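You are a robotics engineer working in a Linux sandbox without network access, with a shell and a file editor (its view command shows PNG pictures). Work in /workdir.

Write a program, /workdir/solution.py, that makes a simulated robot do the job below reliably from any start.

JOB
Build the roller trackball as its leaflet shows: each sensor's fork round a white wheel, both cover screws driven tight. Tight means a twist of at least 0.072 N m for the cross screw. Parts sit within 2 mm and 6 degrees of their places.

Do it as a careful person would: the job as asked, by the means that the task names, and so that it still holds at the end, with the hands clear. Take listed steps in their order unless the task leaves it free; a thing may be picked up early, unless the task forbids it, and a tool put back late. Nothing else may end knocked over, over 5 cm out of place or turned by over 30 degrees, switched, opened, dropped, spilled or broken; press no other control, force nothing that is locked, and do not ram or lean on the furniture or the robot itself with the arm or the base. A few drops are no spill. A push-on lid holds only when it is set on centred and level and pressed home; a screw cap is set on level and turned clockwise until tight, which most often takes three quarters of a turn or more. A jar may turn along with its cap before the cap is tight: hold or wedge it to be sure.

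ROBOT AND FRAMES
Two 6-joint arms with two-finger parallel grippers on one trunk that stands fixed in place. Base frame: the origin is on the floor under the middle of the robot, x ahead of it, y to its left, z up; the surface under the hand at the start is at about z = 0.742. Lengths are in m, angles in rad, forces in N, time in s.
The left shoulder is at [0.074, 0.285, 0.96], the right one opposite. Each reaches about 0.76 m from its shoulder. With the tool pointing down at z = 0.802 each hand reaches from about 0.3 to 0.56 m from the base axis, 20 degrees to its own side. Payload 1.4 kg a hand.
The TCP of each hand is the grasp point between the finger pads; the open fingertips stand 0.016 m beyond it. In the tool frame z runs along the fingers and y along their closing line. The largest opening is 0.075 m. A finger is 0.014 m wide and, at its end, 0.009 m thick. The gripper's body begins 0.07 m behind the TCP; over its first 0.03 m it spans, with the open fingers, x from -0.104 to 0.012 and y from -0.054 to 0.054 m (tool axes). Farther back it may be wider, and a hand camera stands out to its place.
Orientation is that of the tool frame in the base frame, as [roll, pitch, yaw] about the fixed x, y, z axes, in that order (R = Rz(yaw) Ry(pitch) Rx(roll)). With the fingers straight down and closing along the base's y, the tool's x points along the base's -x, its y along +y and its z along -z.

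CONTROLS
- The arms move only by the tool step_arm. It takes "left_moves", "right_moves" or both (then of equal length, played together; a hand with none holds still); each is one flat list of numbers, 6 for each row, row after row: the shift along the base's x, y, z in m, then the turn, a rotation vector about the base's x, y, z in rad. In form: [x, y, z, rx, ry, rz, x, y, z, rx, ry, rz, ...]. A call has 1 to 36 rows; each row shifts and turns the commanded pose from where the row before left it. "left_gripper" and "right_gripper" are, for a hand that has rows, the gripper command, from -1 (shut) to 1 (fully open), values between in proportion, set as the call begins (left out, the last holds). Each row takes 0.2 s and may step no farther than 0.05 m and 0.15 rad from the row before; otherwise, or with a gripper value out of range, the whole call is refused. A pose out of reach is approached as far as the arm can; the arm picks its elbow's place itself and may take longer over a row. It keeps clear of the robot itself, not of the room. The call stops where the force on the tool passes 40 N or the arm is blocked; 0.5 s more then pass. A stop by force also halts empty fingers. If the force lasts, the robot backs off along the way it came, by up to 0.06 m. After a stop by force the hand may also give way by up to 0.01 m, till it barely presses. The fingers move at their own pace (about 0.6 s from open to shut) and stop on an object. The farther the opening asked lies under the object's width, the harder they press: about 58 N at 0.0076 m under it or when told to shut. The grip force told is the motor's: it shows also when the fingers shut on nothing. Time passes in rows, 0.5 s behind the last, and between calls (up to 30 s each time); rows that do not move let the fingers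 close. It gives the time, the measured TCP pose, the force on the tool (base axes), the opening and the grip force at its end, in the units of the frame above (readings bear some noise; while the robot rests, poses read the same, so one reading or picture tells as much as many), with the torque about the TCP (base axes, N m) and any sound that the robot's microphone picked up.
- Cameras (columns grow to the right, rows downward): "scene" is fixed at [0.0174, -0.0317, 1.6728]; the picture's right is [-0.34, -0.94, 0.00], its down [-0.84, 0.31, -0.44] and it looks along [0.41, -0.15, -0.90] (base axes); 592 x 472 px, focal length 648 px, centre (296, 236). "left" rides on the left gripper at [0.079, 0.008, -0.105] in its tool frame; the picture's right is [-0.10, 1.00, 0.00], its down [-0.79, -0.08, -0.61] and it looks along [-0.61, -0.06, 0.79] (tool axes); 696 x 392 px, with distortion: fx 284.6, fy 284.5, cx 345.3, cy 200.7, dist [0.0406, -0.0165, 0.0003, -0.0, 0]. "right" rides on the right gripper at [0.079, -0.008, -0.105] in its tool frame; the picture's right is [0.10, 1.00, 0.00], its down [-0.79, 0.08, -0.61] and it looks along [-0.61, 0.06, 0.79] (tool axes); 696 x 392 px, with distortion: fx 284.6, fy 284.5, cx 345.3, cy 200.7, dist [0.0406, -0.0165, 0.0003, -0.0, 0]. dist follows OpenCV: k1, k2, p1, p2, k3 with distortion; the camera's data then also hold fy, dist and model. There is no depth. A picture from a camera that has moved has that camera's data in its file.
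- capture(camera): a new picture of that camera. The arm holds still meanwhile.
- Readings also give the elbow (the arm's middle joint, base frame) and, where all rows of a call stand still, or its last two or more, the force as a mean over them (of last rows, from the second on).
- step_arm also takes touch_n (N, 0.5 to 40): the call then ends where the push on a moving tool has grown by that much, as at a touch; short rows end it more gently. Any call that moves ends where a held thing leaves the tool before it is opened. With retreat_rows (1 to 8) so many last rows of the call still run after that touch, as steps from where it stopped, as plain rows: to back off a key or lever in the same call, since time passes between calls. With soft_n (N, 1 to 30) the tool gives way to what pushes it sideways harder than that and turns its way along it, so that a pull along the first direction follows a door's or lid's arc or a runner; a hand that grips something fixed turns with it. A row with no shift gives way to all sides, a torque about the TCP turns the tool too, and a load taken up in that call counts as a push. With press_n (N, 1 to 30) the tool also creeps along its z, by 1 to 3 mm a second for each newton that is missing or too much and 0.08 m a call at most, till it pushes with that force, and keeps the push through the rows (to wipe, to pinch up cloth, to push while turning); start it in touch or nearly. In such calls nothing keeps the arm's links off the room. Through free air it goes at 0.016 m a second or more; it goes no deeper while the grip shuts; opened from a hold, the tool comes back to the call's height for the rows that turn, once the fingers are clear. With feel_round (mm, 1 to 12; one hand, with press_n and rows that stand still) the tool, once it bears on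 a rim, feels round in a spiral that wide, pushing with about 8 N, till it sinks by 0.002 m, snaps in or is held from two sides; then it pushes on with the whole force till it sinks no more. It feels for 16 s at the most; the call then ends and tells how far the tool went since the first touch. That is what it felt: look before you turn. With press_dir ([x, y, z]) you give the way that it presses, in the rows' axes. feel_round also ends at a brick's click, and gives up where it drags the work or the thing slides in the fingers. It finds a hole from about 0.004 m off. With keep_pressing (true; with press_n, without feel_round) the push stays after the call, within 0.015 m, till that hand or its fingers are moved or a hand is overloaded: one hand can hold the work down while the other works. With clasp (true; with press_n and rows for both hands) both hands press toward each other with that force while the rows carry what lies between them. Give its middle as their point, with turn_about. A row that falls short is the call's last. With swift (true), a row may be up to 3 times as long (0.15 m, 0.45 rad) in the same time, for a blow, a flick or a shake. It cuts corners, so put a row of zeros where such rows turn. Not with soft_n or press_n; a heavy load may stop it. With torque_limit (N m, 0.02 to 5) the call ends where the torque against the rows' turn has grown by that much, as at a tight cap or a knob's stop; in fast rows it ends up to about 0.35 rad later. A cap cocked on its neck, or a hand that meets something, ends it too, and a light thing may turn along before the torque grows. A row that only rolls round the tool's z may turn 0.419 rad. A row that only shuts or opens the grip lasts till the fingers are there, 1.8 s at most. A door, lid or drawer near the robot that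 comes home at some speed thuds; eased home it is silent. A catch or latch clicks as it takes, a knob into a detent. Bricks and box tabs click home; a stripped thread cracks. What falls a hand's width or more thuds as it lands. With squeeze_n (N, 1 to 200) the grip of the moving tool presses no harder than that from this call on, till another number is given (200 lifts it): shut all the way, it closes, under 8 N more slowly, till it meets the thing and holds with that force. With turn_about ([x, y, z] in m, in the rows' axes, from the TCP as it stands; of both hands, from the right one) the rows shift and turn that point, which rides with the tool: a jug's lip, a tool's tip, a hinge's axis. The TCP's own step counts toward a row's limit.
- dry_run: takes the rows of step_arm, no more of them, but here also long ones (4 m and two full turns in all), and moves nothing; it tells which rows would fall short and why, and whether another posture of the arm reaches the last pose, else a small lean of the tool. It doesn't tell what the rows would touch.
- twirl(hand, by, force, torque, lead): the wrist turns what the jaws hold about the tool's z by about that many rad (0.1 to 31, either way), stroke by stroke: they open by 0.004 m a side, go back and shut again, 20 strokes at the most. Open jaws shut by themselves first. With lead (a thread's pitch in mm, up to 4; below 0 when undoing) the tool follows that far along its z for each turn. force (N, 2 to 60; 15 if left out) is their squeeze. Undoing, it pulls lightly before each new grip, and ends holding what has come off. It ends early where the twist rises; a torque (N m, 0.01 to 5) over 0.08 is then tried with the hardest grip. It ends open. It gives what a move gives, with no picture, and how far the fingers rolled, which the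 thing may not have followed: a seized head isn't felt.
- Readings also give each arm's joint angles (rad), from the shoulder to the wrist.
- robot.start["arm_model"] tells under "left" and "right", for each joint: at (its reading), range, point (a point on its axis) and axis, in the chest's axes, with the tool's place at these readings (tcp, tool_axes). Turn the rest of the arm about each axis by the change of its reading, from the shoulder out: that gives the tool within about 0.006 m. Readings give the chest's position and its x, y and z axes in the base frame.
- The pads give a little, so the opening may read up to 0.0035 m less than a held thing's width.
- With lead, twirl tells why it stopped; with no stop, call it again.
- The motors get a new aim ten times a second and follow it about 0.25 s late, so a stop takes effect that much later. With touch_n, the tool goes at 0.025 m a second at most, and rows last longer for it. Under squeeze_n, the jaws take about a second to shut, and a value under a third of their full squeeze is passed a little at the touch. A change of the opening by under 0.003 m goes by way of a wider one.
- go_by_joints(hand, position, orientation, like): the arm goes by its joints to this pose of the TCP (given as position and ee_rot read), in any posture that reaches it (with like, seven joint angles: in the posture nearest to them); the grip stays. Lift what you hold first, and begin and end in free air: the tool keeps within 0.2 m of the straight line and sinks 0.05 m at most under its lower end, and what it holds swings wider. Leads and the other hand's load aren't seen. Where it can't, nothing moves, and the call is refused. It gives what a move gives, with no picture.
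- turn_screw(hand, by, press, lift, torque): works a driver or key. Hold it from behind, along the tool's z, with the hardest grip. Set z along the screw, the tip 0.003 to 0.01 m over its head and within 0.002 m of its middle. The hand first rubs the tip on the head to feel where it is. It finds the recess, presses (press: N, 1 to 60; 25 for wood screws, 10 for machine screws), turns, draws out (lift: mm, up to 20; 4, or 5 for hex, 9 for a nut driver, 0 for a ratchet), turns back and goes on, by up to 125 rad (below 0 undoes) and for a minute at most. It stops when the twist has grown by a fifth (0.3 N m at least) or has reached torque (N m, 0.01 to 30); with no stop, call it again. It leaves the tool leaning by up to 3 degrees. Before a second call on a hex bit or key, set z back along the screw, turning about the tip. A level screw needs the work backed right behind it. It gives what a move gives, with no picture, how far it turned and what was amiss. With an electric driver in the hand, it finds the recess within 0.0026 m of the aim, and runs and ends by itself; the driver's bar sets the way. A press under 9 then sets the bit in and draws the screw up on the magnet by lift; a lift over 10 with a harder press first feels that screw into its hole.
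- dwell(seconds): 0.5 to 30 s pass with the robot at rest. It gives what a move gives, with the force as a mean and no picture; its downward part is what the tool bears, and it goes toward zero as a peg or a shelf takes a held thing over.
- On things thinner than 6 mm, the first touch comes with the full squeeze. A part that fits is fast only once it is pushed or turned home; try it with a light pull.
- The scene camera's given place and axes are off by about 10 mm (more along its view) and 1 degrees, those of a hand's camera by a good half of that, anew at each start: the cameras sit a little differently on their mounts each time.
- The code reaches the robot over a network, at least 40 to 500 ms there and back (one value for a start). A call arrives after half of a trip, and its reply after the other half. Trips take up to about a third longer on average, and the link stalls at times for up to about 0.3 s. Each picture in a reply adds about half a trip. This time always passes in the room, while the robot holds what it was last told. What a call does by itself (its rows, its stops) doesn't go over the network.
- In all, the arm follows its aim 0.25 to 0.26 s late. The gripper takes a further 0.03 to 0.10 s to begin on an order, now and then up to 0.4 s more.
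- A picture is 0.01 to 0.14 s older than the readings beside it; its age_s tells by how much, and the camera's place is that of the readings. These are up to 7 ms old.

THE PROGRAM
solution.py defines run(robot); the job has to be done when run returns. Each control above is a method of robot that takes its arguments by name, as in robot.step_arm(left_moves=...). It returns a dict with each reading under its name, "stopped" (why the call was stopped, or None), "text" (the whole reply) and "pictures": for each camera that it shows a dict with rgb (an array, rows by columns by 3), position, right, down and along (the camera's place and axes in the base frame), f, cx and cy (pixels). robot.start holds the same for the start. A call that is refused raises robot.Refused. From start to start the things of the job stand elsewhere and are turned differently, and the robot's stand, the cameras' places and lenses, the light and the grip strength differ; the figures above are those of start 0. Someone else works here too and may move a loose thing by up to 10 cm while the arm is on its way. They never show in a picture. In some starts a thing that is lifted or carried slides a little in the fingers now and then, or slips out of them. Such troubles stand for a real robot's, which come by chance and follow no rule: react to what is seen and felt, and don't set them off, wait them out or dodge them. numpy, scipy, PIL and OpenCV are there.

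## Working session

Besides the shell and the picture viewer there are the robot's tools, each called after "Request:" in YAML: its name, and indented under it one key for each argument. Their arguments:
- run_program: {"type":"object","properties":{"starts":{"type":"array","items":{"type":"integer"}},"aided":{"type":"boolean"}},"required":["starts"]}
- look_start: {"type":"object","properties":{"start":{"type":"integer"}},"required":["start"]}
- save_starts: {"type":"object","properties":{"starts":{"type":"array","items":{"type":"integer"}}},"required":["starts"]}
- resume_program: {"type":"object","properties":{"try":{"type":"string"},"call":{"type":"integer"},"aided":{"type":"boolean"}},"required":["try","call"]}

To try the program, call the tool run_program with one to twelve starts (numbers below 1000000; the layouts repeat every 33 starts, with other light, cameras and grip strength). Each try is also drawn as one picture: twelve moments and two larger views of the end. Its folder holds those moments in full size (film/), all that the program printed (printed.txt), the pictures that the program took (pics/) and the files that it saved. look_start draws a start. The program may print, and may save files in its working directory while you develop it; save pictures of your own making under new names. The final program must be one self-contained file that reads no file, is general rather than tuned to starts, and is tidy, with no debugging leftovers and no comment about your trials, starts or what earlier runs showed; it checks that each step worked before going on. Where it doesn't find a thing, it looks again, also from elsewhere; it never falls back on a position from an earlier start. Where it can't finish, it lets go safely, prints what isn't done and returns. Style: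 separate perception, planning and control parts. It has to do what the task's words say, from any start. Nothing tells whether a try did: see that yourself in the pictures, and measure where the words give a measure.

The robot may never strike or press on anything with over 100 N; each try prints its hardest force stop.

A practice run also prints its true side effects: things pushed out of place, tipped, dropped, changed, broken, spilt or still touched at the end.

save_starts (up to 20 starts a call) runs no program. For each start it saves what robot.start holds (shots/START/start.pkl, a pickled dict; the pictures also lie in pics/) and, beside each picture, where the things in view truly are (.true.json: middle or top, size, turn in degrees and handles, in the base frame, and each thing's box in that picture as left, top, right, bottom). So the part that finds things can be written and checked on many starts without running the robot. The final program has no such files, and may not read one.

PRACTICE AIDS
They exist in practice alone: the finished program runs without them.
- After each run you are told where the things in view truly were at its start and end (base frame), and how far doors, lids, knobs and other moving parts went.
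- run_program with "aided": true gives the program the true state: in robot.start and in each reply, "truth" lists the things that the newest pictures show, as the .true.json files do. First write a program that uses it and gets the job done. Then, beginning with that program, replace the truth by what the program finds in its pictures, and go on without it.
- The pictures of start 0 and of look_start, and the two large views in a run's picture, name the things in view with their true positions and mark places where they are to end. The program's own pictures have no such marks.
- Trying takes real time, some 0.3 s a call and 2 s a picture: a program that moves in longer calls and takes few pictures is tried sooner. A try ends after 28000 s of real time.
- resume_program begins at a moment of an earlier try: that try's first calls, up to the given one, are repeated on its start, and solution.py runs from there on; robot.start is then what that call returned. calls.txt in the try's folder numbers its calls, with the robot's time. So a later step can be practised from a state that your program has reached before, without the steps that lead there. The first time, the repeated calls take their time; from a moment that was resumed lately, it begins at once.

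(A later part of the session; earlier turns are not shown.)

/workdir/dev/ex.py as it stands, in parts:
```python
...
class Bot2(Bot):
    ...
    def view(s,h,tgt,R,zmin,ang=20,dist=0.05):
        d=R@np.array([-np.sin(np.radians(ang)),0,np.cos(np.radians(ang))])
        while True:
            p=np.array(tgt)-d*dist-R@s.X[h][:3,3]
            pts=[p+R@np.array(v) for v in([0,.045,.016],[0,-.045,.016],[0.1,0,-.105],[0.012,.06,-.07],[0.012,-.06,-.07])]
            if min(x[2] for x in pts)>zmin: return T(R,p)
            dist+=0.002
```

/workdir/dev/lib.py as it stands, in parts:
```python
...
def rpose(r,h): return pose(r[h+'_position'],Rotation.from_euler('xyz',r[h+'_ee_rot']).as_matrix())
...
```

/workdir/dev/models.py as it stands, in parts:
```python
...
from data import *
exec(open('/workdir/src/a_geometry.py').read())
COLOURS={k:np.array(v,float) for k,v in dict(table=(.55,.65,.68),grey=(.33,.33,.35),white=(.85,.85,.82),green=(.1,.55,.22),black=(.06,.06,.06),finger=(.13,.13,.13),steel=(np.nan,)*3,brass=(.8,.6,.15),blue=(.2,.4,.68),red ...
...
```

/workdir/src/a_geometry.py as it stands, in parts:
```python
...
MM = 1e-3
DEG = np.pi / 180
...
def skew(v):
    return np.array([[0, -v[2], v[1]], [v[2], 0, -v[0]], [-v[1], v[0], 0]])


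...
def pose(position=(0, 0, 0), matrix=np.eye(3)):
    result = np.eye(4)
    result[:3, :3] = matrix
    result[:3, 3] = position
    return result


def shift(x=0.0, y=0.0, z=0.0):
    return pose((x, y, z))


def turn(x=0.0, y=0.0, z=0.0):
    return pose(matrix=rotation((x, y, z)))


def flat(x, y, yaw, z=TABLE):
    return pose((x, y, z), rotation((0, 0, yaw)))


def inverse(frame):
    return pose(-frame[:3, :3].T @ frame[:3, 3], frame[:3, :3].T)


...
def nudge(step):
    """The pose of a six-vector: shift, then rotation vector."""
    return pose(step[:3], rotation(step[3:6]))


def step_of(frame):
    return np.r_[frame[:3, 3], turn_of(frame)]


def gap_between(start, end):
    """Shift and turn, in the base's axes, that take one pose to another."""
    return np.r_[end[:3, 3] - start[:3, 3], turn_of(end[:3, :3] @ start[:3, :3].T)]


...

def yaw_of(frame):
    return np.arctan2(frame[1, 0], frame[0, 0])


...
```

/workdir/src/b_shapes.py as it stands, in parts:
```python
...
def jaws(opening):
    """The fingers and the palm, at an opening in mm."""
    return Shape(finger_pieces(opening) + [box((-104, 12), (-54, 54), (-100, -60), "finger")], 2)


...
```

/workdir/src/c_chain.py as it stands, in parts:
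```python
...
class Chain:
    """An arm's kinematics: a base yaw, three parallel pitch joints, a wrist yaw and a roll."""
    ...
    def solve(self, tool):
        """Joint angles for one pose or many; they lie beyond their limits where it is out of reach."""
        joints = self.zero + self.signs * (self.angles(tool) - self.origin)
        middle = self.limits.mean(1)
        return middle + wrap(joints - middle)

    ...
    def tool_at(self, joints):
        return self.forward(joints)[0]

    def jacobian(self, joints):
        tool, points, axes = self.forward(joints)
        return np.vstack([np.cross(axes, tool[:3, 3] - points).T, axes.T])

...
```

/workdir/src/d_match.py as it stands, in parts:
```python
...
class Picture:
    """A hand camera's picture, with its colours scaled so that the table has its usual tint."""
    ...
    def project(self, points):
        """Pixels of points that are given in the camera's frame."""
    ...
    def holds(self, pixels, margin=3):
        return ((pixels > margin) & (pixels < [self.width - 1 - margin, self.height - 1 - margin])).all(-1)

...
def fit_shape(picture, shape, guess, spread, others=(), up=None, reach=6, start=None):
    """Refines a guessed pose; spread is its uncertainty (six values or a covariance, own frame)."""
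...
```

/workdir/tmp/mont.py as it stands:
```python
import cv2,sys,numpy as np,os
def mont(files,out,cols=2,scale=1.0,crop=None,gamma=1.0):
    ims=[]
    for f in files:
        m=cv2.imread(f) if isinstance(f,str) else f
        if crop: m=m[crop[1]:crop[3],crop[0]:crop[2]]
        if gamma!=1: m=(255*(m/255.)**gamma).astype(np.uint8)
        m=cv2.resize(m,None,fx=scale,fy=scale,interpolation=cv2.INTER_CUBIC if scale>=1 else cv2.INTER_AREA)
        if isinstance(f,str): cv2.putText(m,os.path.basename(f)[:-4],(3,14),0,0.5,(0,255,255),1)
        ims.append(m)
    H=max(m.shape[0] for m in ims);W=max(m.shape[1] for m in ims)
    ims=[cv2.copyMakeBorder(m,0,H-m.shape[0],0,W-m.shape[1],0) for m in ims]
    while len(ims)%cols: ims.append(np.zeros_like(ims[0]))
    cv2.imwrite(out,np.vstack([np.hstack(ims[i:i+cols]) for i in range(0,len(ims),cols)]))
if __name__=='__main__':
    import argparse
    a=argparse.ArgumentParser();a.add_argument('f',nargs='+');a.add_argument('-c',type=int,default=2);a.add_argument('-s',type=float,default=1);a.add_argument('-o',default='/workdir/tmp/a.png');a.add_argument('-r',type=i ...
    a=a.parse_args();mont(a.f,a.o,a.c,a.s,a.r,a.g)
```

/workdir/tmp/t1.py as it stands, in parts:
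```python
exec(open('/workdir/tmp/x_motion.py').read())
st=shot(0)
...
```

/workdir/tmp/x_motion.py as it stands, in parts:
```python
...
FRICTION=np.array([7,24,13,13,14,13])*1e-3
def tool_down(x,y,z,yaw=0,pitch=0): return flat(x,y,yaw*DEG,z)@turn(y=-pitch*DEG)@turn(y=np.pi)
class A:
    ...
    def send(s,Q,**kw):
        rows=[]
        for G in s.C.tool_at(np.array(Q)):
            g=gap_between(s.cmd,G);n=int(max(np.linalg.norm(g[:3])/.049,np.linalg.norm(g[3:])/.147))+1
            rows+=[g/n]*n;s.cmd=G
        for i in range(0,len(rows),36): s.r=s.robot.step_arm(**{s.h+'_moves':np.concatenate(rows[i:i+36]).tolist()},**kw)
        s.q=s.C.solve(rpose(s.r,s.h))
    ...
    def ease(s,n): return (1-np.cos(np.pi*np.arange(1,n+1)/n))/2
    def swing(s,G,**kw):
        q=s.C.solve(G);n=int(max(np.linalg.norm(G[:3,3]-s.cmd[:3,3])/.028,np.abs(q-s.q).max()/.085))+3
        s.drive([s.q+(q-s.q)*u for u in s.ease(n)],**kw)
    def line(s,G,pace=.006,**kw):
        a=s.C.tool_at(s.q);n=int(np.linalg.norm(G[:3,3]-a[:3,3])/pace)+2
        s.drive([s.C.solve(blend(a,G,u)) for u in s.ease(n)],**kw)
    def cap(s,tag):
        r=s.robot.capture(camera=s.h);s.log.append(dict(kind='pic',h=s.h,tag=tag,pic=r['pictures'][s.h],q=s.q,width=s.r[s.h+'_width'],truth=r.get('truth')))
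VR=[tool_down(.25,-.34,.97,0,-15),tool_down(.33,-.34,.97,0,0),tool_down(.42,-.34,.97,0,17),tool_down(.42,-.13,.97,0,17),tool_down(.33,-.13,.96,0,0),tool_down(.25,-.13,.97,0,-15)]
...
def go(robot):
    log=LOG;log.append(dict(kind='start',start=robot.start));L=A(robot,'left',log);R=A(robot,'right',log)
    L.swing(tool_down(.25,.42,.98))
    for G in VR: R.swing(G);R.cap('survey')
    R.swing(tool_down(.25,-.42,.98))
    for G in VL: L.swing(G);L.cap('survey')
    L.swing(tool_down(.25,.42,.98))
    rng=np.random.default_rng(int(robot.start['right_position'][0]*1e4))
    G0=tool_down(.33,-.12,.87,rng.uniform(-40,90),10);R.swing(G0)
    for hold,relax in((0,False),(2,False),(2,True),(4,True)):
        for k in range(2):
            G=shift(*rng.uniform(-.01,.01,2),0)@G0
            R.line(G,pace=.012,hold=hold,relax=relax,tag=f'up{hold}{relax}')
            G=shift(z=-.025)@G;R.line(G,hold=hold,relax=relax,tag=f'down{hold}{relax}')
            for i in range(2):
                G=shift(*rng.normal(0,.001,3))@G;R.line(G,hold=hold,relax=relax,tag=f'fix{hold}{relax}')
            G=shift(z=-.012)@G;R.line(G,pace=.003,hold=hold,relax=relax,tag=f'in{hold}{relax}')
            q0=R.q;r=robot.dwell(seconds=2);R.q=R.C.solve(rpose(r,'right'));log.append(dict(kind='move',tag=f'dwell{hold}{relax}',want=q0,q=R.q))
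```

```bash
cd /workdir && cat > tmp/t2.py <<'E'
import sys;sys.path.insert(0,'/workdir/dev')
from lib import *
import collections
np.set_printoptions(precision=1)
D=collections.defaultdict(list)
for s in(0,11,16):
    L=pickle.load(open(f'/workdir/runs/013_start{s}/log.pkl','rb'));C=Chain(L[0]['start']['arm_model']['right'],np.array([0,0,.96]))
    for l in L:
        if l['kind']=='move' and l['tag']:
            e=gap_between(C.tool_at(l['want']),C.tool_at(l['q']));D[l['tag']].append(np.r_[e[:3]*1e3,e[3:]/DEG,(l['q']-l['want'])*1e3])
            if s==0 and l['tag'][-5:] in('2True','False') and 'lag' in l and l['tag'][-6]!='2': print(l['tag'].ljust(10),(l['want']-l['q0'])*1e3,'err',(l['q']-l['want'])*1e3,'obs',(l['edge']-l['q'])*1e3)
for k,v in D.items():
    v=np.array(v);print(k.ljust(12),'mean',v[:,:3].mean(0),'rms',np.sqrt((v**2).mean(0)))
E
OMP_NUM_THREADS=1 python3 tmp/t2.py | cut -c1-190
```

```text
up0False   [32.6 -5.2  8.9 -3.6  3.8 37.2] err [-0.3  4.8 -8.5  5.4  1.   1.7] obs [  9.  -23.2  24.  -19.6  15.7  14.1]
down0False [   0.3   36.9   62.5 -101.    -1.    -1.7] err [ 2.2  1.7  1.  -2.6 -5.2 -0.9] obs [ -2.8  17.8  14.5 -11.7 -12.3 -17.3]
fix0False  [-5.9  1.2 -1.2 -0.6  4.7 -2.8] err [-0.   1.8 -1.  -0.9  2.1 -0.2] obs [ -9.4  16.7 -22.1 -11.8  13.9 -17.4]
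fix0False  [ 4.3 -0.4  4.1 -3.2 -1.6  4.4] err [ 3.  -2.   0.3  0.9 -3.2  3.7] obs [  5.9   1.9  14.6 -13.6 -11.2  11.1]
in0False   [ -3.   25.3  22.1 -46.5   3.2  -3.7] err [-3.7 -2.6  2.3 -3.   1.5 -4.2] obs [ -5.5  20.   12.4 -10.2  13.1 -13.1]
up0False   [-54.  -71.8 -76.5 143.6  -7.8 -53.6] err [ 0.3  1.2  7.4  0.4 -5.7 -1.9] obs [ -7.3 -19.6 -29.9  17.7  -6.8 -13. ]
down0False [ -0.3  40.7  46.6 -96.2   5.7   1.9] err [ 2.2  0.5 -6.  11.3 -1.7  4.6] obs [ -1.9  18.5  19.3 -22.7  15.5   7.8]
fix0False  [  1.2   3.2   2.9 -11.6   2.1  -1.2] err [ 3.7  1.7  1.5  4.  -1.5 -0.6] obs [  3.4  16.9  15.5 -22.2  16.3 -13.1]
fix0False  [-4.  -3.8  0.2 -3.6  1.4  0.4] err [-3.5  0.5 -3.4 -5.7 -0.3 -0.7] obs [ -3.7 -19.6  -2.2 -14.9  15.   -1.7]
in0False   [  3.5  22.6  26.1 -40.1   0.3   0.7] err [ 4.7 -5.   7.  -8.2  1.1  2.8] obs [-0.  22.6  9.1 -9.   1.5  6.7]
up2True    [-43.8 -74.5 -67.2 135.9  -5.9 -43.7] err [ 5.2 -2.3  7.6 -5.   2.7  4.1] obs [ -6.7 -17.7 -30.   15.3 -10.4 -15.4]
down2True  [ -5.2  44.7  46.6 -91.7  -2.7  -4.1] err [ 4.3 -2.6 -2.1  6.9  3.5  3.4] obs [ -8.9  23.7  14.  -20.1 -12.6 -16.8]
fix2True   [-4.  -5.   3.4 -0.6 -3.5 -3. ] err [ 3.8  4.   0.3 -4.3  2.2  0.6] obs [ -8.3 -22.6  12.9 -13.  -11.6 -14.4]
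fix2True   [-9.7  0.6 -4.6  3.4 -3.1 -6.6] err [ 7.3 -0.8 -0.6 -0.2  3.6  0.9] obs [-11.8  23.5 -26.4  13.5 -12.9 -15.1]
in2True    [ -7.3  24.1  23.6 -46.1  -3.6  -0.9] err [ 4.  -2.8 -2.   4.7  2.3  0.8] obs [-12.9  25.5  15.  -19.5 -11.4 -15.5]
up2True    [ 14.4 -80.4 -45.6 129.7  -1.1  17.7] err [-3.7  1.9 -1.6 -0.7  1.8 -2.9] obs [  7.1 -20.5 -25.1  14.1 -11.1  10.8]
down2True  [  3.7  41.4  56.1 -97.   -1.8   2.9] err [-2.3 -0.3 -1.   0.4  1.2 -1.5] obs [  7.6  24.6  15.2 -18.  -10.5  10.9]
fix2True   [ 2.4  1.8 -1.5  0.6 -1.2  1.6] err [-1.7  7.8 -7.3 -0.2  1.1 -2.8] obs [  7.3  16.7 -18.4  14.  -10.5  12.4]
fix2True   [ 3.6 -3.3 -2.9  6.  -0.9  4.6] err [-3.2  1.9  3.  -1.9  1.2 -4. ] obs [  8.8 -21.6 -24.3  15.7 -10.5  13.6]
in2True    [  3.2  21.7  20.1 -44.8  -1.2   4. ] err [-1.2 -0.2 -0.6 -0.5  0.7  1.5] obs [  6.5  20.   15.4 -17.3  -9.9   7.7]
up0False     mean [0.9 0.6 0. ] rms [2.2 1.1 1.1 0.1 0.4 0.1 2.3 4.7 7.  4.1 3.4 2.6]
down0False   mean [-0.5 -0.1 -0. ] rms [0.8 1.  1.  0.1 0.3 0.1 3.  2.9 3.4 6.  4.  3.7]
fix0False    mean [ 0.2 -0.1 -0.2] rms [1.6 0.8 0.7 0.2 0.3 0.2 2.8 2.5 3.  3.6 2.  3.3]
in0False     mean [-0.1 -0.6  0. ] rms [1.1 1.1 1.  0.1 0.2 0.1 3.  3.2 7.7 7.2 1.5 2.1]
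dwell0False  mean [-0.2 -0.1 -0.6] rms [0.3 0.2 0.7 0.1 0.2 0.1 0.5 2.5 0.9 1.7 1.4 1.1]
up2False     mean [0.1 0.2 0.4] rms [0.8 1.3 0.9 0.2 0.2 0.3 4.8 2.1 4.9 6.9 1.3 2.4]
down2False   mean [ 0.1 -0.2  0.2] rms [0.4 0.6 0.4 0.2 0.1 0.2 1.7 3.4 3.4 3.  2.2 2.2]
fix2False    mean [-0.  -0.5  0. ] rms [0.7 0.9 0.9 0.1 0.2 0.1 2.8 2.3 2.6 3.9 1.6 1.2]
in2False     mean [ 0.  -0.2  0.2] rms [0.9 0.5 0.6 0.1 0.1 0.1 1.9 2.8 3.9 3.  1.3 2.8]
dwell2False  mean [-0.3 -0.2 -0.3] rms [0.4 0.2 0.4 0.1 0.1 0.  0.6 0.8 1.5 1.2 0.9 1. ]
up2True      mean [ 0.   0.  -0.4] rms [1.  0.7 0.7 0.1 0.1 0.1 3.8 2.1 4.1 3.1 2.9 3.5]
down2True    mean [0.  0.1 0.9] rms [0.6 0.8 1.2 0.2 0.1 0.2 3.2 2.7 2.7 3.9 2.8 2.2]
fix2True     mean [ 0.1  0.1 -0.3] rms [0.7 0.9 0.6 0.1 0.1 0.2 3.1 3.2 3.5 3.  2.1 2.4]
in2True      mean [-0.2 -0.1  0.1] rms [0.4 0.6 0.7 0.1 0.2 0.1 2.1 3.  2.2 2.7 1.4 1. ]
dwell2True   mean [ 0.1 -0.   0.1] rms [0.2 0.  0.1 0.  0.  0.  0.4 0.5 0.9 0.9 0.5 0.7]
up4True      mean [-0.4  0.2 -0.5] rms [0.9 0.8 1.  0.1 0.3 0.2 2.8 3.  3.9 3.9 2.6 2.7]
down4True    mean [ 0.2  0.5 -0.1] rms [0.4 0.9 0.6 0.1 0.1 0.1 1.8 2.3 4.2 4.1 2.6 2.6]
fix4True     mean [-0.3  0.  -0.1] rms [0.6 0.7 1.3 0.1 0.2 0.1 1.3 3.7 4.  3.9 2.4 1.6]
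in4True      mean [0.5 0.5 0.5] rms [1.2 0.6 1.1 0.2 0.2 0.1 0.8 3.1 5.2 4.3 2.8 0.9]
dwell4True   mean [0.  0.1 0.1] rms [0.1 0.2 0.1 0.  0.  0.  0.6 0.2 0.7 0.5 0.5 0.4]
```

```bash
cd /workdir && python3 - <<'E'
s=open('tmp/x_motion.py').read()
a=s.index("    for G in VR:")
s=s[:a]+'''    H=[t for t in robot.start['truth'] if t['name']=='trackball housing'][0]['centre']
    rng=np.random.default_rng(1)
    G0=tool_down(H[0]+.01,H[1],.83,10,5);R.swing(shift(z=.06)@G0,learn=0);R.line(G0,learn=0);R.cap('first')
    at=R.C.solve(G0)
    def note(tag,q,way,edge): log.append(dict(kind='move',tag=tag,want=q,way=way,edge=edge,q=R.q));R.cap(tag)
    for k in range(22):
        G=shift(*rng.normal(0,.0015,3))@G0 if k<14 else shift(z=.012*(k%2))@G0
        q=R.C.solve(G);way=np.sign(q-at)*(np.abs(q-at)>3e-4);q=np.where(way==0,at,q)
        R.send([at+.8*way*FRICTION]+[at+(q-at)*u+way*FRICTION for u in R.ease(4)]+[q+way*FRICTION]*2+[q]);at=q
        note('plain' if k<14 else 'updown',q,way,q+way*FRICTION)
    for k in range(12):
        G=shift(*rng.normal(0,.0015,3))@G0;q=R.C.solve(G);pat=np.array([1,1,-1,1,-1,1])
        R.send([q+(-1)**i*a*FRICTION*pat for i,a in enumerate(np.linspace(1.7,.7,10)) for _ in range(2)]+[q])
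        note('shake',q,pat*0,q)
'''
open('solution.py','w').write(s)
E
```

```text
(no output)
```

Request:
run_program:
  starts: [20,9]
  aided: true

```text
start 20: the program ran to its end; ended at 150 s after 72 calls; force stops 0; side effects: none; picture: runs/014_start20/film.png
truly, at the start (base frame, m): trackball housing middle [0.318, -0.102, 0.762], turned 94.0 degrees; encoder roller middle [0.513, -0.02, 0.76], turned -84.0 degrees; encoder roller middle [0.518, -0.071, 0.76], turned -84.0 degrees; brass idler roller middle [0.517, -0.122, 0.76], turned -84.0 degrees; optical fork sensor middle [0.369, -0.44, 0.756], turned 109.0 degrees; optical fork sensor middle [0.541, -0.28, 0.756], turned 76.0 degrees; red ball middle [0.56, -0.187, 0.775], turned 96.0 degrees; trackball cover middle [0.337, -0.26, 0.757], turned 56.0 degrees; cross screw middle [0.498, -0.213, 0.758], turned 96.0 degrees; blue screwdriver middle [0.339, 0.025, 0.757], turned 0.0 degrees; white trackball middle [0.264, -0.39, 0.76], turned 83.0 degrees; yellow parts tray middle [0.264, -0.39, 0.75], turned 83.0 degrees; green plug middle [0.258, 0.131, 0.748], turned -90.0 degrees; red plug middle [0.303, 0.131, 0.748], turned -90.0 degrees; blue plug middle [0.348, 0.131, 0.748], turned -90.0 degrees; yellow plug middle [0.393, 0.131, 0.748], turned -90.0 degrees
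truly, at the end (base frame, m): trackball housing middle [0.318, -0.102, 0.762], turned 94.0 degrees; encoder roller middle [0.513, -0.02, 0.76], turned -84.0 degrees; encoder roller middle [0.518, -0.071, 0.76], turned -84.0 degrees; brass idler roller middle [0.517, -0.122, 0.76], turned -84.0 degrees; optical fork sensor middle [0.369, -0.44, 0.756], turned 109.0 degrees; optical fork sensor middle [0.541, -0.28, 0.756], turned 76.0 degrees; red ball middle [0.56, -0.187, 0.775], turned 96.0 degrees; trackball cover middle [0.337, -0.26, 0.757], turned 56.0 degrees; cross screw middle [0.498, -0.213, 0.758], turned 96.0 degrees; blue screwdriver middle [0.339, 0.025, 0.757], turned 0.0 degrees; roller rest middle [0.528, -0.112, 0.751], turned -84.0 degrees; blue plug middle [0.348, 0.131, 0.748], turned -90.0 degrees; red plug middle [0.303, 0.131, 0.748], turned -90.0 degrees; yellow plug middle [0.393, 0.131, 0.748], turned -90.0 degrees; green plug middle [0.258, 0.131, 0.748], turned -90.0 degrees; white trackball middle [0.264, -0.39, 0.76], turned 83.0 degrees

start 9: the program ran to its end; ended at 136 s after 72 calls; force stops 0; side effects: none; picture: runs/014_start9/film.png
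truly, at the start (base frame, m): trackball housing middle [0.364, -0.132, 0.762], turned -180.0 degrees; encoder roller middle [0.523, -0.022, 0.76], turned -91.0 degrees; encoder roller middle [0.522, -0.073, 0.76], turned -91.0 degrees; brass idler roller middle [0.515, -0.124, 0.76], turned -91.0 degrees; optical fork sensor middle [0.471, -0.323, 0.756], turned 10.0 degrees; optical fork sensor middle [0.561, -0.308, 0.756], turned 146.0 degrees; red ball middle [0.55, -0.193, 0.775], turned 89.0 degrees; trackball cover middle [0.343, -0.284, 0.757], turned -75.0 degrees; cross screw middle [0.486, -0.17, 0.758], turned 89.0 degrees; cross screw middle [0.485, -0.212, 0.758], turned 89.0 degrees; blue screwdriver middle [0.338, 0.006, 0.757], turned 16.0 degrees; green plug middle [0.258, 0.131, 0.748], turned -90.0 degrees; red plug middle [0.303, 0.131, 0.748], turned -90.0 degrees; blue plug middle [0.348, 0.131, 0.748], turned -90.0 degrees; yellow plug middle [0.393, 0.131, 0.748], turned -90.0 degrees; white trackball middle [0.467, -0.385, 0.76], turned 64.0 degrees
truly, at the end (base frame, m): trackball housing middle [0.364, -0.132, 0.762], turned -180.0 degrees; encoder roller middle [0.523, -0.022, 0.76], turned -91.0 degrees; encoder roller middle [0.522, -0.073, 0.76], turned -91.0 degrees; brass idler roller middle [0.515, -0.124, 0.76], turned -91.0 degrees; optical fork sensor middle [0.471, -0.323, 0.756], turned 10.0 degrees; optical fork sensor middle [0.561, -0.308, 0.756], turned 146.0 degrees; trackball cover middle [0.343, -0.284, 0.757], turned -75.0 degrees; cross screw middle [0.485, -0.212, 0.758], turned 89.0 degrees; blue screwdriver middle [0.338, 0.006, 0.757], turned 16.0 degrees; roller rest middle [0.527, -0.114, 0.751], turned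 -91.0 degrees; yellow plug middle [0.393, 0.131, 0.748], turned -90.0 degrees; blue plug middle [0.348, 0.131, 0.748], turned -90.0 degrees; red plug middle [0.303, 0.131, 0.748], turned -90.0 degrees; white trackball middle [0.467, -0.385, 0.76], turned 64.0 degrees; yellow parts tray middle [0.467, -0.385, 0.75], turned 64.0 degrees; green plug middle [0.258, 0.131, 0.748], turned -90.0 degrees
```

```bash
cd /workdir && python3 - <<'E'
s=open('src/a_geometry.py').read()
s=s.replace('''def yaw_of(frame):''','''def adjoint(frame):
    """The matrix that carries a small step from a frame's own axes into its parent's."""
    matrix = frame[:3, :3]
    return np.block([[matrix, skew(frame[:3, 3]) @ matrix], [np.zeros((3, 3)), matrix]])


def yaw_of(frame):''')
open('src/a_geometry.py','w').write(s)
E
cat > tmp/t3.py <<'E'
import sys;sys.path.insert(0,'/workdir/dev')
from lib import *
def mount_of(st,h,pics):
    p=st['pictures'][h];X=inverse(rpose(st,h))@pose(p['position'],Rotation.from_matrix(np.array([p['right'],p['down'],p['along']]).T).as_matrix())
    G=inverse(X);A=adjoint(X);S=A@np.diag(np.square([.004,.004,.01,.01,.01,.01]))@A.T;out=[]
    for pic in pics:
        fits=[]
        for dz in(-12,-6,0,6,12):
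            F=shift(z=dz*MM)@G
            for r in(30,4): f=fit_shape(pic,jaws(75),G,S,[],-F[:3,2],r,F);F=f.frame
            fits.append(f)
        f=max(fits,key=lambda f:f.share);out.append(f);print(round(f.share,2),step_of(inverse(X)@inverse(f.frame))/([MM]*3+[DEG]*3),f.frame[:3,3]*1e3)
    return inverse(max(out,key=lambda f:f.share).frame)
for s in(20,9):
    L=pickle.load(open(f'/workdir/runs/014_start{s}/log.pkl','rb'));st=L[0]['start'];C=Chain(st['arm_model']['right'],np.array([0,0,.96]))
    P=[l for l in L if l['kind']=='pic'];M=[l for l in L if l['kind']=='move' and l['tag']]
    X=mount_of(st,'right',[Picture(st['pictures']['right']),Picture(P[0]['pic']),Picture(P[20]['pic'])])
    t=[t for t in st['truth'] if t['name']=='trackball housing'][0];oth=[(jaws(75),inverse(X))]
    best=None
    for k in range(4):
      H=flat(*t['centre'][:2],(t['yaw']+90*k)*DEG);G=inverse(C.tool_at(P[0]['q'])@X)@H
      for dx,dy in itertools.product((-.012,0,.012),repeat=2):
        F=shift(dx,dy)@G
        for r in(30,10,4): f=fit_shape(Picture(P[0]['pic']),HOUSING,G,[.015]*3+[.06]*3,oth,None,r,F);F=f.frame
        if best is None or f.share>best[0].share: best=f,H
      if best[0].share>.5: break
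    f,H=best;print(s,f.share,f.count)
    d=C.solve(H@inverse(f.frame)@inverse(X))-P[0]['q'];print('offsets',d*1e3)
    V=[]
    for l in P[1:]:
        G=inverse(C.tool_at(l['q']+d)@X)@H;f=fit_shape(Picture(l['pic']),HOUSING,G,[.003]*3+[.02]*3,oth,None,4)
        V.append(C.solve(H@inverse(f.frame)@inverse(X))-d)
    V=np.array(V);Q=np.array([m['q'] for m in M]);W=np.array([m['want'] for m in M]);way=np.array([m['way'] for m in M]);tags=np.array([m['tag'] for m in M])
    pos=lambda q:C.tool_at(q+d)[:,:3,3]*1e3
    for tag in('plain','updown','shake'):
        k=tags==tag
        print(tag,'vision-read',(pos(V)-pos(Q))[k].std(0),'read-want',(pos(Q)-pos(W))[k].std(0),'vision-want',(pos(V)-pos(W))[k].std(0),'mean',(pos(V)-pos(W))[k].mean(0))
        print('   joints: v-r',(V-Q)[k].std(0)*1e3,'r-w',(Q-W)[k].std(0)*1e3,'v-w',(V-W)[k].std(0)*1e3)
    k=tags!='shake'
    for nm,E in(('read',Q-W),('vis',V-W)):
        o=[np.linalg.lstsq(np.c_[np.ones(k.sum()),way[k,j]],E[k,j],rcond=None) for j in range(6)]
        print(nm,'centre',np.array([x[0][0] for x in o])*1e3,'band err',np.array([x[0][1] for x in o])*1e3,'resid',np.array([np.sqrt(x[1][0]/k.sum()) for x in o])*1e3)
    print(np.c_[way[:14,0],(Q-W)[:14,0]*1e3,(V-W)[:14,0]*1e3].T)
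    pickle.dump((V,Q,W,way,tags,d),open(f'/workdir/tmp/mo{s}.pkl','wb'))
E
OMP_NUM_THREADS=1 python3 tmp/t3.py
```

```text
0.73 [ -0.55  -3.69 -10.25  -0.31  -0.27   0.19] [  1.15   1.74 142.36]
0.66 [ -0.32  -3.72 -10.26  -0.32  -0.36   0.2 ] [  1.13   1.76 142.37]
0.67 [ -0.53  -3.62 -10.26  -0.27  -0.28   0.18] [  1.15   1.77 142.36]
20 0.7619225971063476 1228.9811491325386
offsets [-29.58  41.41 -50.88  85.2    3.19  21.04]
plain vision-read [0.24 0.43 0.16] read-want [0.71 0.76 0.66] vision-want [0.79 0.85 0.79] mean [-1.65 -1.03 -2.39]
   joints: v-r [1.62 0.75 1.13 1.17 0.88 1.06] r-w [1.42 3.09 3.31 2.37 2.13 1.97] v-w [2.36 3.34 3.53 2.49 2.57 2.39]
updown vision-read [0.16 0.17 0.24] read-want [0.73 0.65 1.27] vision-want [0.83 0.59 1.49] mean [-0.57 -2.27 -2.32]
   joints: v-r [0.59 0.72 1.18 1.12 0.74 0.91] r-w [0.6  3.4  3.81 2.3  0.81 0.87] v-w [0.6  3.53 3.98 2.63 0.35 0.4 ]
shake vision-read [0.22 0.44 0.14] read-want [0.59 0.5  0.52] vision-want [0.7  0.68 0.58] mean [-0.95 -1.09 -1.83]
   joints: v-r [1.32 0.67 0.96 0.77 0.73 0.73] r-w [1.22 2.54 3.76 2.92 1.21 1.81] v-w [1.83 2.41 3.66 3.12 0.74 1.73]
read centre [-2.72  3.68  3.61 -0.77  0.36 -0.16] band err [-0.69 -2.06 -2.01 -0.27  1.16 -0.95] resid [1.52 2.49 2.93 2.33 1.77 2.02]
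vis centre [-2.31  5.5   3.65 -1.07 -0.78  2.4 ] band err [-1.36 -2.43 -2.45 -0.86  0.73 -1.23] resid [2.45 2.46 2.85 2.44 2.17 2.01]
[[ 1.    1.   -1.   -1.    1.   -1.    1.    1.   -1.    1.   -1.    1.   -1.   -0.  ]
 [-1.03 -4.26 -2.48 -1.17 -2.64  0.44 -0.94 -2.49  0.86 -2.32 -1.49 -3.74 -3.12 -2.91]
 [-2.07 -6.17 -3.33  0.18 -1.2   1.37 -0.67 -2.79  2.25  0.6   3.14 -2.95 -1.01 -1.65]]
0.7 [-2.94 -1.37 -7.95 -0.1   0.31  0.04] [  2.99   0.05 139.72]
0.71 [-3.01 -1.3  -7.96 -0.05  0.34  0.03] [  2.99   0.09 139.73]
0.72 [-2.79 -1.39 -8.03 -0.11  0.26  0.07] [  2.96   0.03 139.79]
9 0.7835871436291356 1164.4104954328955
offsets [ 22.06 -60.91  89.19 -99.11  10.61  19.34]
plain vision-read [0.22 0.39 0.13] read-want [1.2  0.95 0.67] vision-want [1.27 1.22 0.75] mean [ 0.14 -1.26 -0.85]
   joints: v-r [1.18 0.85 1.46 1.24 0.65 0.56] r-w [1.23 2.73 5.48 3.32 1.38 2.07] v-w [2.25 3.01 5.92 2.96 1.33 2.25]
updown vision-read [0.18 0.12 0.21] read-want [1.12 0.64 1.12] vision-want [1.26 0.66 0.99] mean [ 0.52 -2.38 -0.53]
   joints: v-r [0.55 0.99 0.73 0.7  0.79 1.  ] r-w [0.46 3.3  2.88 4.56 0.75 0.93] v-w [0.34 2.8  2.7  4.81 0.25 0.28]
shake vision-read [0.21 0.28 0.07] read-want [0.46 0.43 0.4 ] vision-want [0.49 0.41 0.38] mean [-0.57 -1.46 -0.06]
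   joints: v-r [1.1  0.64 0.96 0.91 0.71 0.63] r-w [0.8  2.   2.85 2.39 1.06 1.18] v-w [0.97 1.91 2.5  2.1  1.28 1.13]
read centre [-1.4   4.92  1.64  0.81  1.25 -0.01] band err [-0.8  -1.91 -3.22  0.58  0.27 -0.06] resid [0.92 2.73 4.1  4.26 1.56 1.85]
vis centre [-4.18  5.23 -5.08  5.9   0.63  1.27] band err [-1.25 -1.61 -3.5   0.43  0.63  0.07] resid [1.9  3.13 4.31 4.15 1.38 1.82]
[[ 1.    1.   -1.   -1.    1.   -1.    1.    1.   -1.    1.   -1.    1.   -1.    1.  ]
 [-1.38 -3.42 -1.5   0.49 -1.23  0.53 -1.18 -2.96  0.59 -1.15 -0.34 -2.91 -0.54 -0.94]
 [-4.75 -7.41 -5.21 -1.87 -2.49 -1.01 -2.66 -6.52  0.29 -3.07 -0.76 -6.58 -3.24 -3.26]]
```

```bash
cd /workdir && cat > tmp/t4.py <<'E'
import pickle,numpy as np
np.set_printoptions(precision=1,suppress=True,linewidth=220,formatter={'float':lambda x:f'{x:5.1f}'})
for s in(20,9):
    V,Q,W,way,tags,d=pickle.load(open(f'/workdir/tmp/mo{s}.pkl','rb'))
    for j in(0,1,2,3):
        n=17
        print(s,'J',j+1,'asked ',(W[1:n,j]-W[:n-1,j])*1e3)
        print('       err   ',(Q[1:n,j]-W[1:n,j])*1e3)
        if s==9: print('       v-r   ',(V[1:n,j]-Q[1:n,j]-(V-Q)[:,j].mean())*1e3)
E
python3 tmp/t4.py
```

```text
20 J 1 asked  [  4.2  -2.9  -3.9   1.8  -2.4   2.2   4.1  -5.2   1.9 -10.5   6.2  -1.9   0.0   4.5   0.0   0.0]
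       err    [ -4.3  -2.5  -1.2  -2.6   0.4  -0.9  -2.5   0.9  -2.3  -1.5  -3.7  -3.1  -2.9  -4.6  -5.4  -4.2]
20 J 2 asked  [ -6.8   2.4   1.3  -1.8   5.5  -7.3   3.7 -15.6  14.1   8.3   1.7 -15.5   6.1   1.1 -21.6  21.6]
       err    [  8.0   4.9   5.0   5.3  -0.3   6.7   3.5   1.6   1.1  -2.6   2.0   8.6   3.5   2.8   4.0   0.8]
20 J 3 asked  [  9.5  -3.1  -3.2   9.8  -9.6   9.0 -12.4  31.7 -24.1  -8.6  -9.7  27.0  -3.5  -6.3 -21.5  21.5]
       err    [ -1.5   3.2   4.5   3.6  10.5   0.5   9.1   7.2   4.4   8.6   2.5   1.0   3.8   8.4   7.3  -1.5]
20 J 4 asked  [ -2.6   0.6   1.8  -7.9   4.1  -1.7   8.9 -16.3  10.0   0.0   8.1 -11.5  -2.7   5.4  43.2 -43.2]
       err    [  0.7  -0.8  -0.3  -2.1  -5.5  -2.5  -2.5  -5.1   0.8   2.1   2.6   1.1  -1.1  -2.3  -3.4   2.5]
9 J 1 asked  [  3.2  -2.5  -3.4   1.1  -1.6   1.4   4.5  -6.8   3.3  -9.1   6.2  -3.5   0.4   4.5   0.0   0.0]
       err    [ -3.4  -1.5   0.5  -1.2   0.5  -1.2  -3.0   0.6  -1.2  -0.3  -2.9  -0.5  -0.9  -1.9  -2.9  -1.9]
       v-r    [ -1.4  -1.2   0.2   1.3   1.0   1.1  -1.0   2.3   0.6   2.1  -1.1  -0.1   0.2  -2.0  -0.8  -1.4]
9 J 2 asked  [ -7.5   2.9   2.0  -2.4   6.0  -7.7   3.3 -15.3  14.1  10.0   1.0 -15.6   6.0   0.5 -19.9  19.9]
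       err    [ 10.9   8.1   6.5   6.4   1.3   7.5   4.3   9.8   1.5   4.9   5.3   5.6   2.5   2.2   4.0  -1.9]
       v-r    [  0.5   0.2  -0.4  -0.2  -0.1   1.2   1.0   1.3   0.3  -1.0  -0.6  -1.8   1.0   1.0  -0.9  -0.3]
9 J 3 asked  [ 11.2  -4.1  -4.4  10.7 -10.8  10.2 -11.9  32.1 -25.0 -12.0  -8.6  28.1  -3.8  -5.4 -21.5  21.5]
       err    [ -6.4  -2.0   1.3  -4.8   5.1  -3.3   8.1  -8.5   9.9   2.5   6.0  -3.0   3.1   7.3   8.4   5.8]
       v-r    [  0.3   0.3   1.5  -0.2  -0.3  -2.0  -1.5  -2.0   0.4   2.9   1.2   2.2  -1.5  -0.7  -0.1  -0.0]
9 J 4 asked  [ -3.6   1.1   2.3  -8.3   4.8  -2.5   8.7 -17.0  11.0   1.7   7.7 -12.6  -2.1   5.0  41.4 -41.4]
       err    [  8.3   6.7   5.0   3.4  -0.7   0.7  -1.3   5.7  -0.4   5.3   0.1   1.5  -3.4  -7.2  -1.2  -6.9]
       v-r    [ -1.0  -0.8  -1.7  -0.1   0.2   1.4   1.4   1.3  -0.8  -3.0  -0.9  -1.1   1.0   0.3   1.1  -0.1]
```

```bash
cd /workdir
cat > src/e_world.py <<'E'
class Thing:
    """A thing's shape and its pose, in the base frame or on the thing or hand that carries it."""

    def __init__(self, name, shape, frame, carrier=None):
        self.name, self.shape, self.frame, self.carrier = name, shape, frame, carrier

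    def where(self):
        return self.frame if self.carrier is None else self.carrier.where() @ self.frame

    def hand_over(self, carrier):
        """Changes the carrier and keeps the place."""
        self.frame = self.where() if carrier is None else inverse(carrier.where()) @ self.where()
        self.carrier = carrier

    def correct(self, step):
        self.frame = self.frame @ nudge(step)


class Hand:
    """Where a hand truly is: its joint readings, their errors, and its camera's true mount."""

    LASTING = np.array([20, 30, 30, 50, 50, 60]) * 1e-3
    PASSING = np.array([3, 5, 5, 5, 4, 4]) * 1e-3

    def __init__(self, name, start):
        self.name = name
        self.chain = Chain(start["arm_model"][name], np.array(start["chest position"]))
        self.errors = np.zeros(12)
        self.note(start)
        self.last_seen = self.read
        data = start["pictures"][name]
        axes = Rotation.from_matrix(np.array([data["right"], data["down"], data["along"]]).T).as_matrix()
        self.mount = inverse(self.chain.tool_at(self.read)) @ pose(data["position"], axes)
        self.mount_spread = None

    def note(self, reply):
        tool = pose(reply[self.name + "_position"], Rotation.from_euler("xyz", reply[self.name + "_ee_rot"]).as_matrix())
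        self.read, self.opening = self.chain.solve(tool), reply[self.name + "_width"]

    def offsets(self):
        return self.errors[:6] + self.errors[6:]

    def joints(self):
        return self.read + self.offsets()

    def where(self):
        return self.chain.tool_at(self.joints())

    def shape(self):
        return jaws(round(self.opening / MM * 2) / 2)

    def correct(self, step):
        self.errors += step

    def calibrate(self, picture):
        """Works out the camera's mount from how it sees the fingers."""
        guess, spread, starts = inverse(self.mount), self.mount_spread, [(0, 3)]
        if spread is None:
            spread = adjoint(self.mount) @ np.diag(np.square([4e-3, 4e-3, 10e-3, 0.01, 0.01, 0.01])) @ adjoint(self.mount).T
            starts = [(depth, 30) for depth in range(-18, 19, 6)]
        fit = max((refit(picture, self.shape(), guess, spread, (), -guess[:3, 2], reach, shift(z=depth * MM) @ guess)
                   for depth, reach in starts), key=lambda fit: fit.share)
        if fit.share > 0.52:
            self.mount = inverse(fit.frame)
            self.mount_spread = np.linalg.inv(np.linalg.inv(spread) + 0.5 * fit.information)


class View:
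    """A picture together with the hand that took it and the readings of that moment."""

    def __init__(self, hand, picture):
        self.hand, self.picture = hand, picture
        self.read, self.jaws = hand.read, hand.shape()

    def joints(self):
        return self.read + self.hand.offsets()

    def camera(self):
        return self.hand.chain.tool_at(self.joints()) @ self.hand.mount


class World:
    """What the program believes: a Kalman filter over the arms' errors and the things on the table."""

    LYING = np.array([0, 0, 0.2 * MM, 0.1 * DEG, 0.1 * DEG, 0])

    def __init__(self, start):
        self.hands = {name: Hand(name, start) for name in HANDS}
        self.things = {}
        self.slots = {}
        self.covariance = np.zeros((0, 0))
        for hand in self.hands.values():
            self.enrol(hand, np.r_[Hand.LASTING, Hand.PASSING])

    def enrol(self, owner, spread):
        """Starts afresh the filter's estimate of a hand or a thing."""
        if owner not in self.slots:
            self.slots[owner] = np.arange(len(spread)) + len(self.covariance)
            self.covariance = np.pad(self.covariance, (0, len(spread)))
        slot = self.slots[owner]
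        self.covariance[slot], self.covariance[:, slot] = 0, 0
        self.covariance[slot, slot] = np.square(spread)

    def set_down(self, thing, slack=5 * MM):
        """Takes a thing as lying on the table, about where it is believed to be."""
        thing.hand_over(None)
        self.things[thing.name] = thing
        self.enrol(thing, np.hypot(self.LYING, [slack, slack, 0, 0, 0, slack * 10]))
        if thing.shape is DRIVER:
            self.loosen(thing, [0, 0, 1.5 * MM, 0, 2 * DEG, 0])

    def loosen(self, thing, spread):
        slot = self.slots[thing]
        self.covariance[slot, slot] += np.square(spread)

    def age(self, view):
        """The passing part of an arm's errors fades as the arm moves on."""
        hand, slot = view.hand, self.slots[view.hand][6:]
        keep = np.exp(-np.abs(view.read - hand.last_seen).max() / 0.7 - 0.015)
        hand.last_seen = view.read
        hand.errors[6:] *= keep
        self.covariance[slot] *= keep
        self.covariance[:, slot] *= keep
        self.covariance[slot, slot] += (1 - keep ** 2) * Hand.PASSING ** 2

    def bodies(self, view, without=None):
        """Everything that may hide an edge, in the camera's frame."""
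        back = inverse(view.camera())
        bodies = [(thing.shape, back @ thing.where()) for thing in self.things.values() if thing is not without]
        bodies += [(hand.shape(), back @ hand.where()) for hand in self.hands.values() if hand is not view.hand]
        return bodies + [(view.jaws, inverse(view.hand.mount))]

    def sensitivity(self, view, thing):
        """How the thing's pose in the picture changes with each entry of the filter."""
        matrix = np.zeros((6, len(self.covariance)))
        matrix[:, self.slots[thing]] = np.eye(6)
        chain, joints = view.hand.chain, view.joints()
        moving = adjoint(inverse(thing.frame) @ pose(chain.tool_at(joints)[:3, 3])) @ chain.jacobian(joints)
        matrix[:, self.slots[view.hand]] = -np.hstack([moving, moving])
        return matrix

    def match(self, view, thing, spread, start=None):
        """Fits a thing's shape to a picture, without changing any belief."""
        back = inverse(view.camera())
        guess = back @ thing.where()
        doubt = np.sqrt(np.diag(spread)[:3].max()) if np.ndim(spread) == 2 else max(spread[:3])
        reach = int(np.clip(2.5 * doubt * view.picture.focal[0] / np.linalg.norm(guess[:3, 3]), 3, 16))
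        return refit(view.picture, thing.shape, guess, spread, self.bodies(view, thing), back[:3, 2], reach, start)

    def observe(self, view, thing, start=None, least=0.45):
        """Updates the filter from a thing on the table; returns its fit if the picture shows it."""
        matrix = self.sensitivity(view, thing)
        spread = matrix @ self.covariance @ matrix.T + np.diag(np.square([0.1 * MM] * 3 + [0.05 * DEG] * 3))
        fit = self.match(view, thing, spread, start)
        if fit.share < least or fit.count < 15:
            return None
        precision = np.linalg.inv(spread)
        gain = self.covariance @ matrix.T @ precision
        change = gain @ step_of(inverse(thing.frame) @ view.camera() @ fit.frame)
        self.covariance -= gain @ (spread - np.linalg.inv(precision + fit.information)) @ gain.T
        for owner, slot in self.slots.items():
            if getattr(owner, "carrier", None) is None:
                owner.correct(change[slot])
        return fit

    def inspect(self, view, thing, spread, least=0.4):
        """Updates a thing's pose on its carrier; returns its fit if the picture shows it."""
        fit = self.match(view, thing, spread)
        if fit.share < least or fit.count < 10:
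            return None
        thing.frame = inverse(thing.carrier.where()) @ view.camera() @ fit.frame
        return fit


E
python3 - <<'E'
s=open('/workdir/src/d_match.py').read()
s+='''def refit(picture, shape, guess, spread, others, up, reach, start=None):
    """Fits once with a wide search and, where that was wide, again from its result."""
    fit = fit_shape(picture, shape, guess, spread, others, up, reach, start)
    return fit_shape(picture, shape, guess, spread, others, up, 3, fit.frame) if reach > 4 else fit


'''
open('/workdir/src/d_match.py','w').write(s)
E
cat > tmp/t5.py <<'E'
import sys;sys.path.insert(0,'/workdir/dev')
from lib import *
import time
N={'trackball housing':HOUSING,'trackball cover':COVER,'roller rest':REST}
for s in(0,11,16):
    L=pickle.load(open(f'/workdir/runs/013_start{s}/log.pkl','rb'));st=L[0]['start'];W=World(st);P=[l for l in L if l['kind']=='pic']
    V=[]
    for l in P:
        h=W.hands[l['h']];h.read=l['q'];h.opening=l['width'];V.append(View(h,Picture(l['pic'])));h.calibrate(V[-1].picture)
    T={t['name']:t for l in P for t in l['truth']}
    TF={n:flat(*T[n]['centre'][:2],T[n]['yaw']*DEG) for n in N}
    for n in N:
        t=Thing(n,N[n],TF[n] if n!='roller rest' else TF[n]@turn(z=0));W.set_down(t,.4*MM)
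    for rep in range(2):
      for v in V:
        W.age(v);o=[]
        for t in list(W.things.values()):
            if t.shape is REST: continue
            A=W.sensitivity(v,t);S=A@W.covariance@A.T;G=inverse(v.camera())@t.frame
            if not v.picture.holds(v.picture.project(G[None,:3,3]),10)[0]: continue
            start=None
            if S[0,0]>.006**2:
                fs=[W.match(v,t,S,shift(dx,dy)@G) for dx,dy in itertools.product((-.02,0,.02),repeat=2)];start=max(fs,key=lambda f:f.share*(f.count>60)).frame
            f=W.observe(v,t,start)
            o.append((t.name[-5:],f and round(f.share,2),f and (step_of(inverse(G)@f.frame)/([MM]*3+[DEG]*3)).round(1)))
        if rep==1 or v is V[0]: print(s,v.hand.name,o)
    for h in W.hands.values(): print(h.name,h.errors*1e3,'mount',step_of(h.mount)[:3]*1e3)
    for n in N: print(n,step_of(inverse(TF[n])@W.things[n].frame)/([MM]*3+[DEG]*3))
E
OMP_NUM_THREADS=1 python3 tmp/t5.py | sed 's/np.float64//g; s/array//g' | cut -c1-200
```

```text
0 right [('using', (0.83), ([-19.8,  -1.9,   2.2,  -0.6,   2.6,  -1.7])), ('cover', (0.75), ([ 1.1, -1.5, -0.3,  0.2,  0.2, -0.6]))]
0 right [('using', (0.83), ([ 1.1,  6.6, -3.5,  0.8, -0.2, -0.1])), ('cover', (0.69), ([ 1.4, -0.5,  1.3,  0.1, -0. , -0.2]))]
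0 right [('using', (0.77), ([-0.4, -0.8,  0.2, -0. ,  0.2,  0.2])), ('cover', (0.72), ([-0.5,  0.5, -0.3,  0. ,  0. ,  0.2]))]
0 right []
0 right []
0 right []
0 right [('using', (0.7), ([ 3.9, -7.2, -0.2, -0.8, -0.5,  0.1])), ('cover', (0.74), ([-0.4,  0. , -0.8,  0.1,  0. , -0. ]))]
0 left [('using', (0.76), ([ 0.6,  0.6,  0. ,  0.1,  0. , -0. ])), ('cover', (0.74), ([-0.2,  0.4, -0.5,  0. ,  0.1,  0.1]))]
0 left [('using', None, None)]
0 left []
left [-22.27  34.19 -37.25  69.49  -0.8  -43.45  -0.52   0.12  -0.42   0.18   0.51  -0.83] mount [  80.99    6.22 -105.91]
right [ 15.78  33.37 -35.09  46.95  42.32  -6.37  -5.04  -2.04  -2.56   3.22  11.77  -0.03] mount [  85.07   -4.85 -105.85]
trackball housing [0.6  0.08 0.18 0.03 0.03 0.3 ]
trackball cover [ 0.43 -0.22 -0.19  0.12  0.01 -0.09]
roller rest [0. 0. 0. 0. 0. 0.]
11 right [('using', (0.63), ([-11.5,  15.3,   2.4,   1.2,   0.9,  -2.7])), ('cover', (0.79), ([-0.6,  4.5, -5.1, -0.3,  0.4, -0.3]))]
11 right [('using', (0.73), ([-1.9,  2. , -1.2,  0.2,  0.1, -0.2])), ('cover', (0.79), ([ 0. , -0.6,  0.5, -0. ,  0. , -0. ]))]
11 right [('using', (0.79), ([ 2.5, -3.6,  1.3, -0.3, -0.1,  0.4])), ('cover', (0.8), ([-0. ,  0.2, -0.2, -0. , -0. , -0. ]))]
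11 right [('using', (0.74), ([ 0.8, -1.6,  0.3, -0.1, -0. ,  0.2]))]
11 right [('using', (0.69), ([-1.6, -2.8,  1.1, -0.3,  0.2,  0.1]))]
11 right [('using', (0.76), ([-1.1,  2.3, -0.4,  0.2,  0.1, -0.1])), ('cover', (0.85), ([-0.3, -0.5,  0.8, -0. ,  0.1,  0. ]))]
11 right [('using', (0.87), ([-0.4,  1.6, -0.7,  0.1, -0. , -0.1])), ('cover', (0.85), ([ 0.1, -0.1, -0. , -0. , -0. ,  0. ]))]
11 left [('using', (0.68), ([ 1.7,  3.4, -2.4,  0.2, -0.2, -0.2])), ('cover', (0.87), ([-0.4, -0.3,  0.1,  0. ,  0. ,  0. ]))]
11 left [('using', (0.78), ([-2. , -4.9,  3.5, -0.2,  0.3,  0.3])), ('cover', (0.84), ([ 0.6,  0.8, -0.8,  0.1, -0. , -0.1]))]
11 left []
left [19.83 -4.45 -2.57  2.47 30.68 25.23  1.15  0.32  0.74  2.06 -0.52 -0.73] mount [  77.17    3.82 -103.9 ]
right [  2.81  -9.6    4.87  -4.4   -2.6  -42.29   1.39   0.94  -1.24  -1.2   -0.08   0.96] mount [  81.3    -9.78 -108.47]
trackball housing [ 0.01 -0.43  0.06  0.08 -0.02  0.5 ]
trackball cover [ 0.51 -0.15 -0.04 -0.07  0.08 -0.3 ]
roller rest [0. 0. 0. 0. 0. 0.]
16 right [('using', (0.73), ([-20.4,   1. ,   2.9,   0.3,   1.5,   1.9])), ('cover', (0.74), ([ 0. ,  0.9, -0.1, -0.1, -0. ,  0.2]))]
16 right [('using', (0.73), ([-1.8,  1.2,  0.3,  0.1,  0.4, -0.2])), ('cover', (0.74), ([ 0.4, -0.6,  0. , -0.1, -0. , -0.2]))]
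16 right [('cover', (0.72), ([-1. ,  2.2,  0.2,  0.3,  0.1,  0.2]))]
16 right []
16 right []
16 right [('cover', (0.87), ([ 0.4,  3.7,  0.5,  0.4, -0. ,  0.1]))]
16 right [('using', (0.65), ([-0.8,  0. ,  0.5,  0.1,  0. ,  0.1])), ('cover', (0.88), ([ 0. ,  0.4,  0. ,  0. , -0. ,  0.1]))]
16 left [('using', (0.65), ([-4.2, -0.6,  0.1, -0.1,  0.4, -0.2])), ('cover', (0.71), ([-0.1,  0.2, -0.4,  0.1,  0.1,  0. ]))]
16 left [('cover', (0.73), ([-0.7,  6.8,  0.3,  0.4, -0. ,  0.5]))]
16 left []
left [  0.07  18.32 -20.45  36.12  11.83 -49.35   1.75   0.43   0.62   1.51  -1.09  -1.91] mount [ 70.85   1.98 -95.48]
right [ -5.7  -16.01  12.56 -17.11  -6.14  32.84  -0.15   0.78   2.46   0.76  -1.75   3.18] mount [  86.38   -7.78 -112.22]
trackball housing [-0.42 -0.02  0.14 -0.07 -0.01 -0.02]
trackball cover [ 0.01  0.43 -0.13 -0.01 -0.05  0.13]
roller rest [0. 0. 0. 0. 0. 0.]
```

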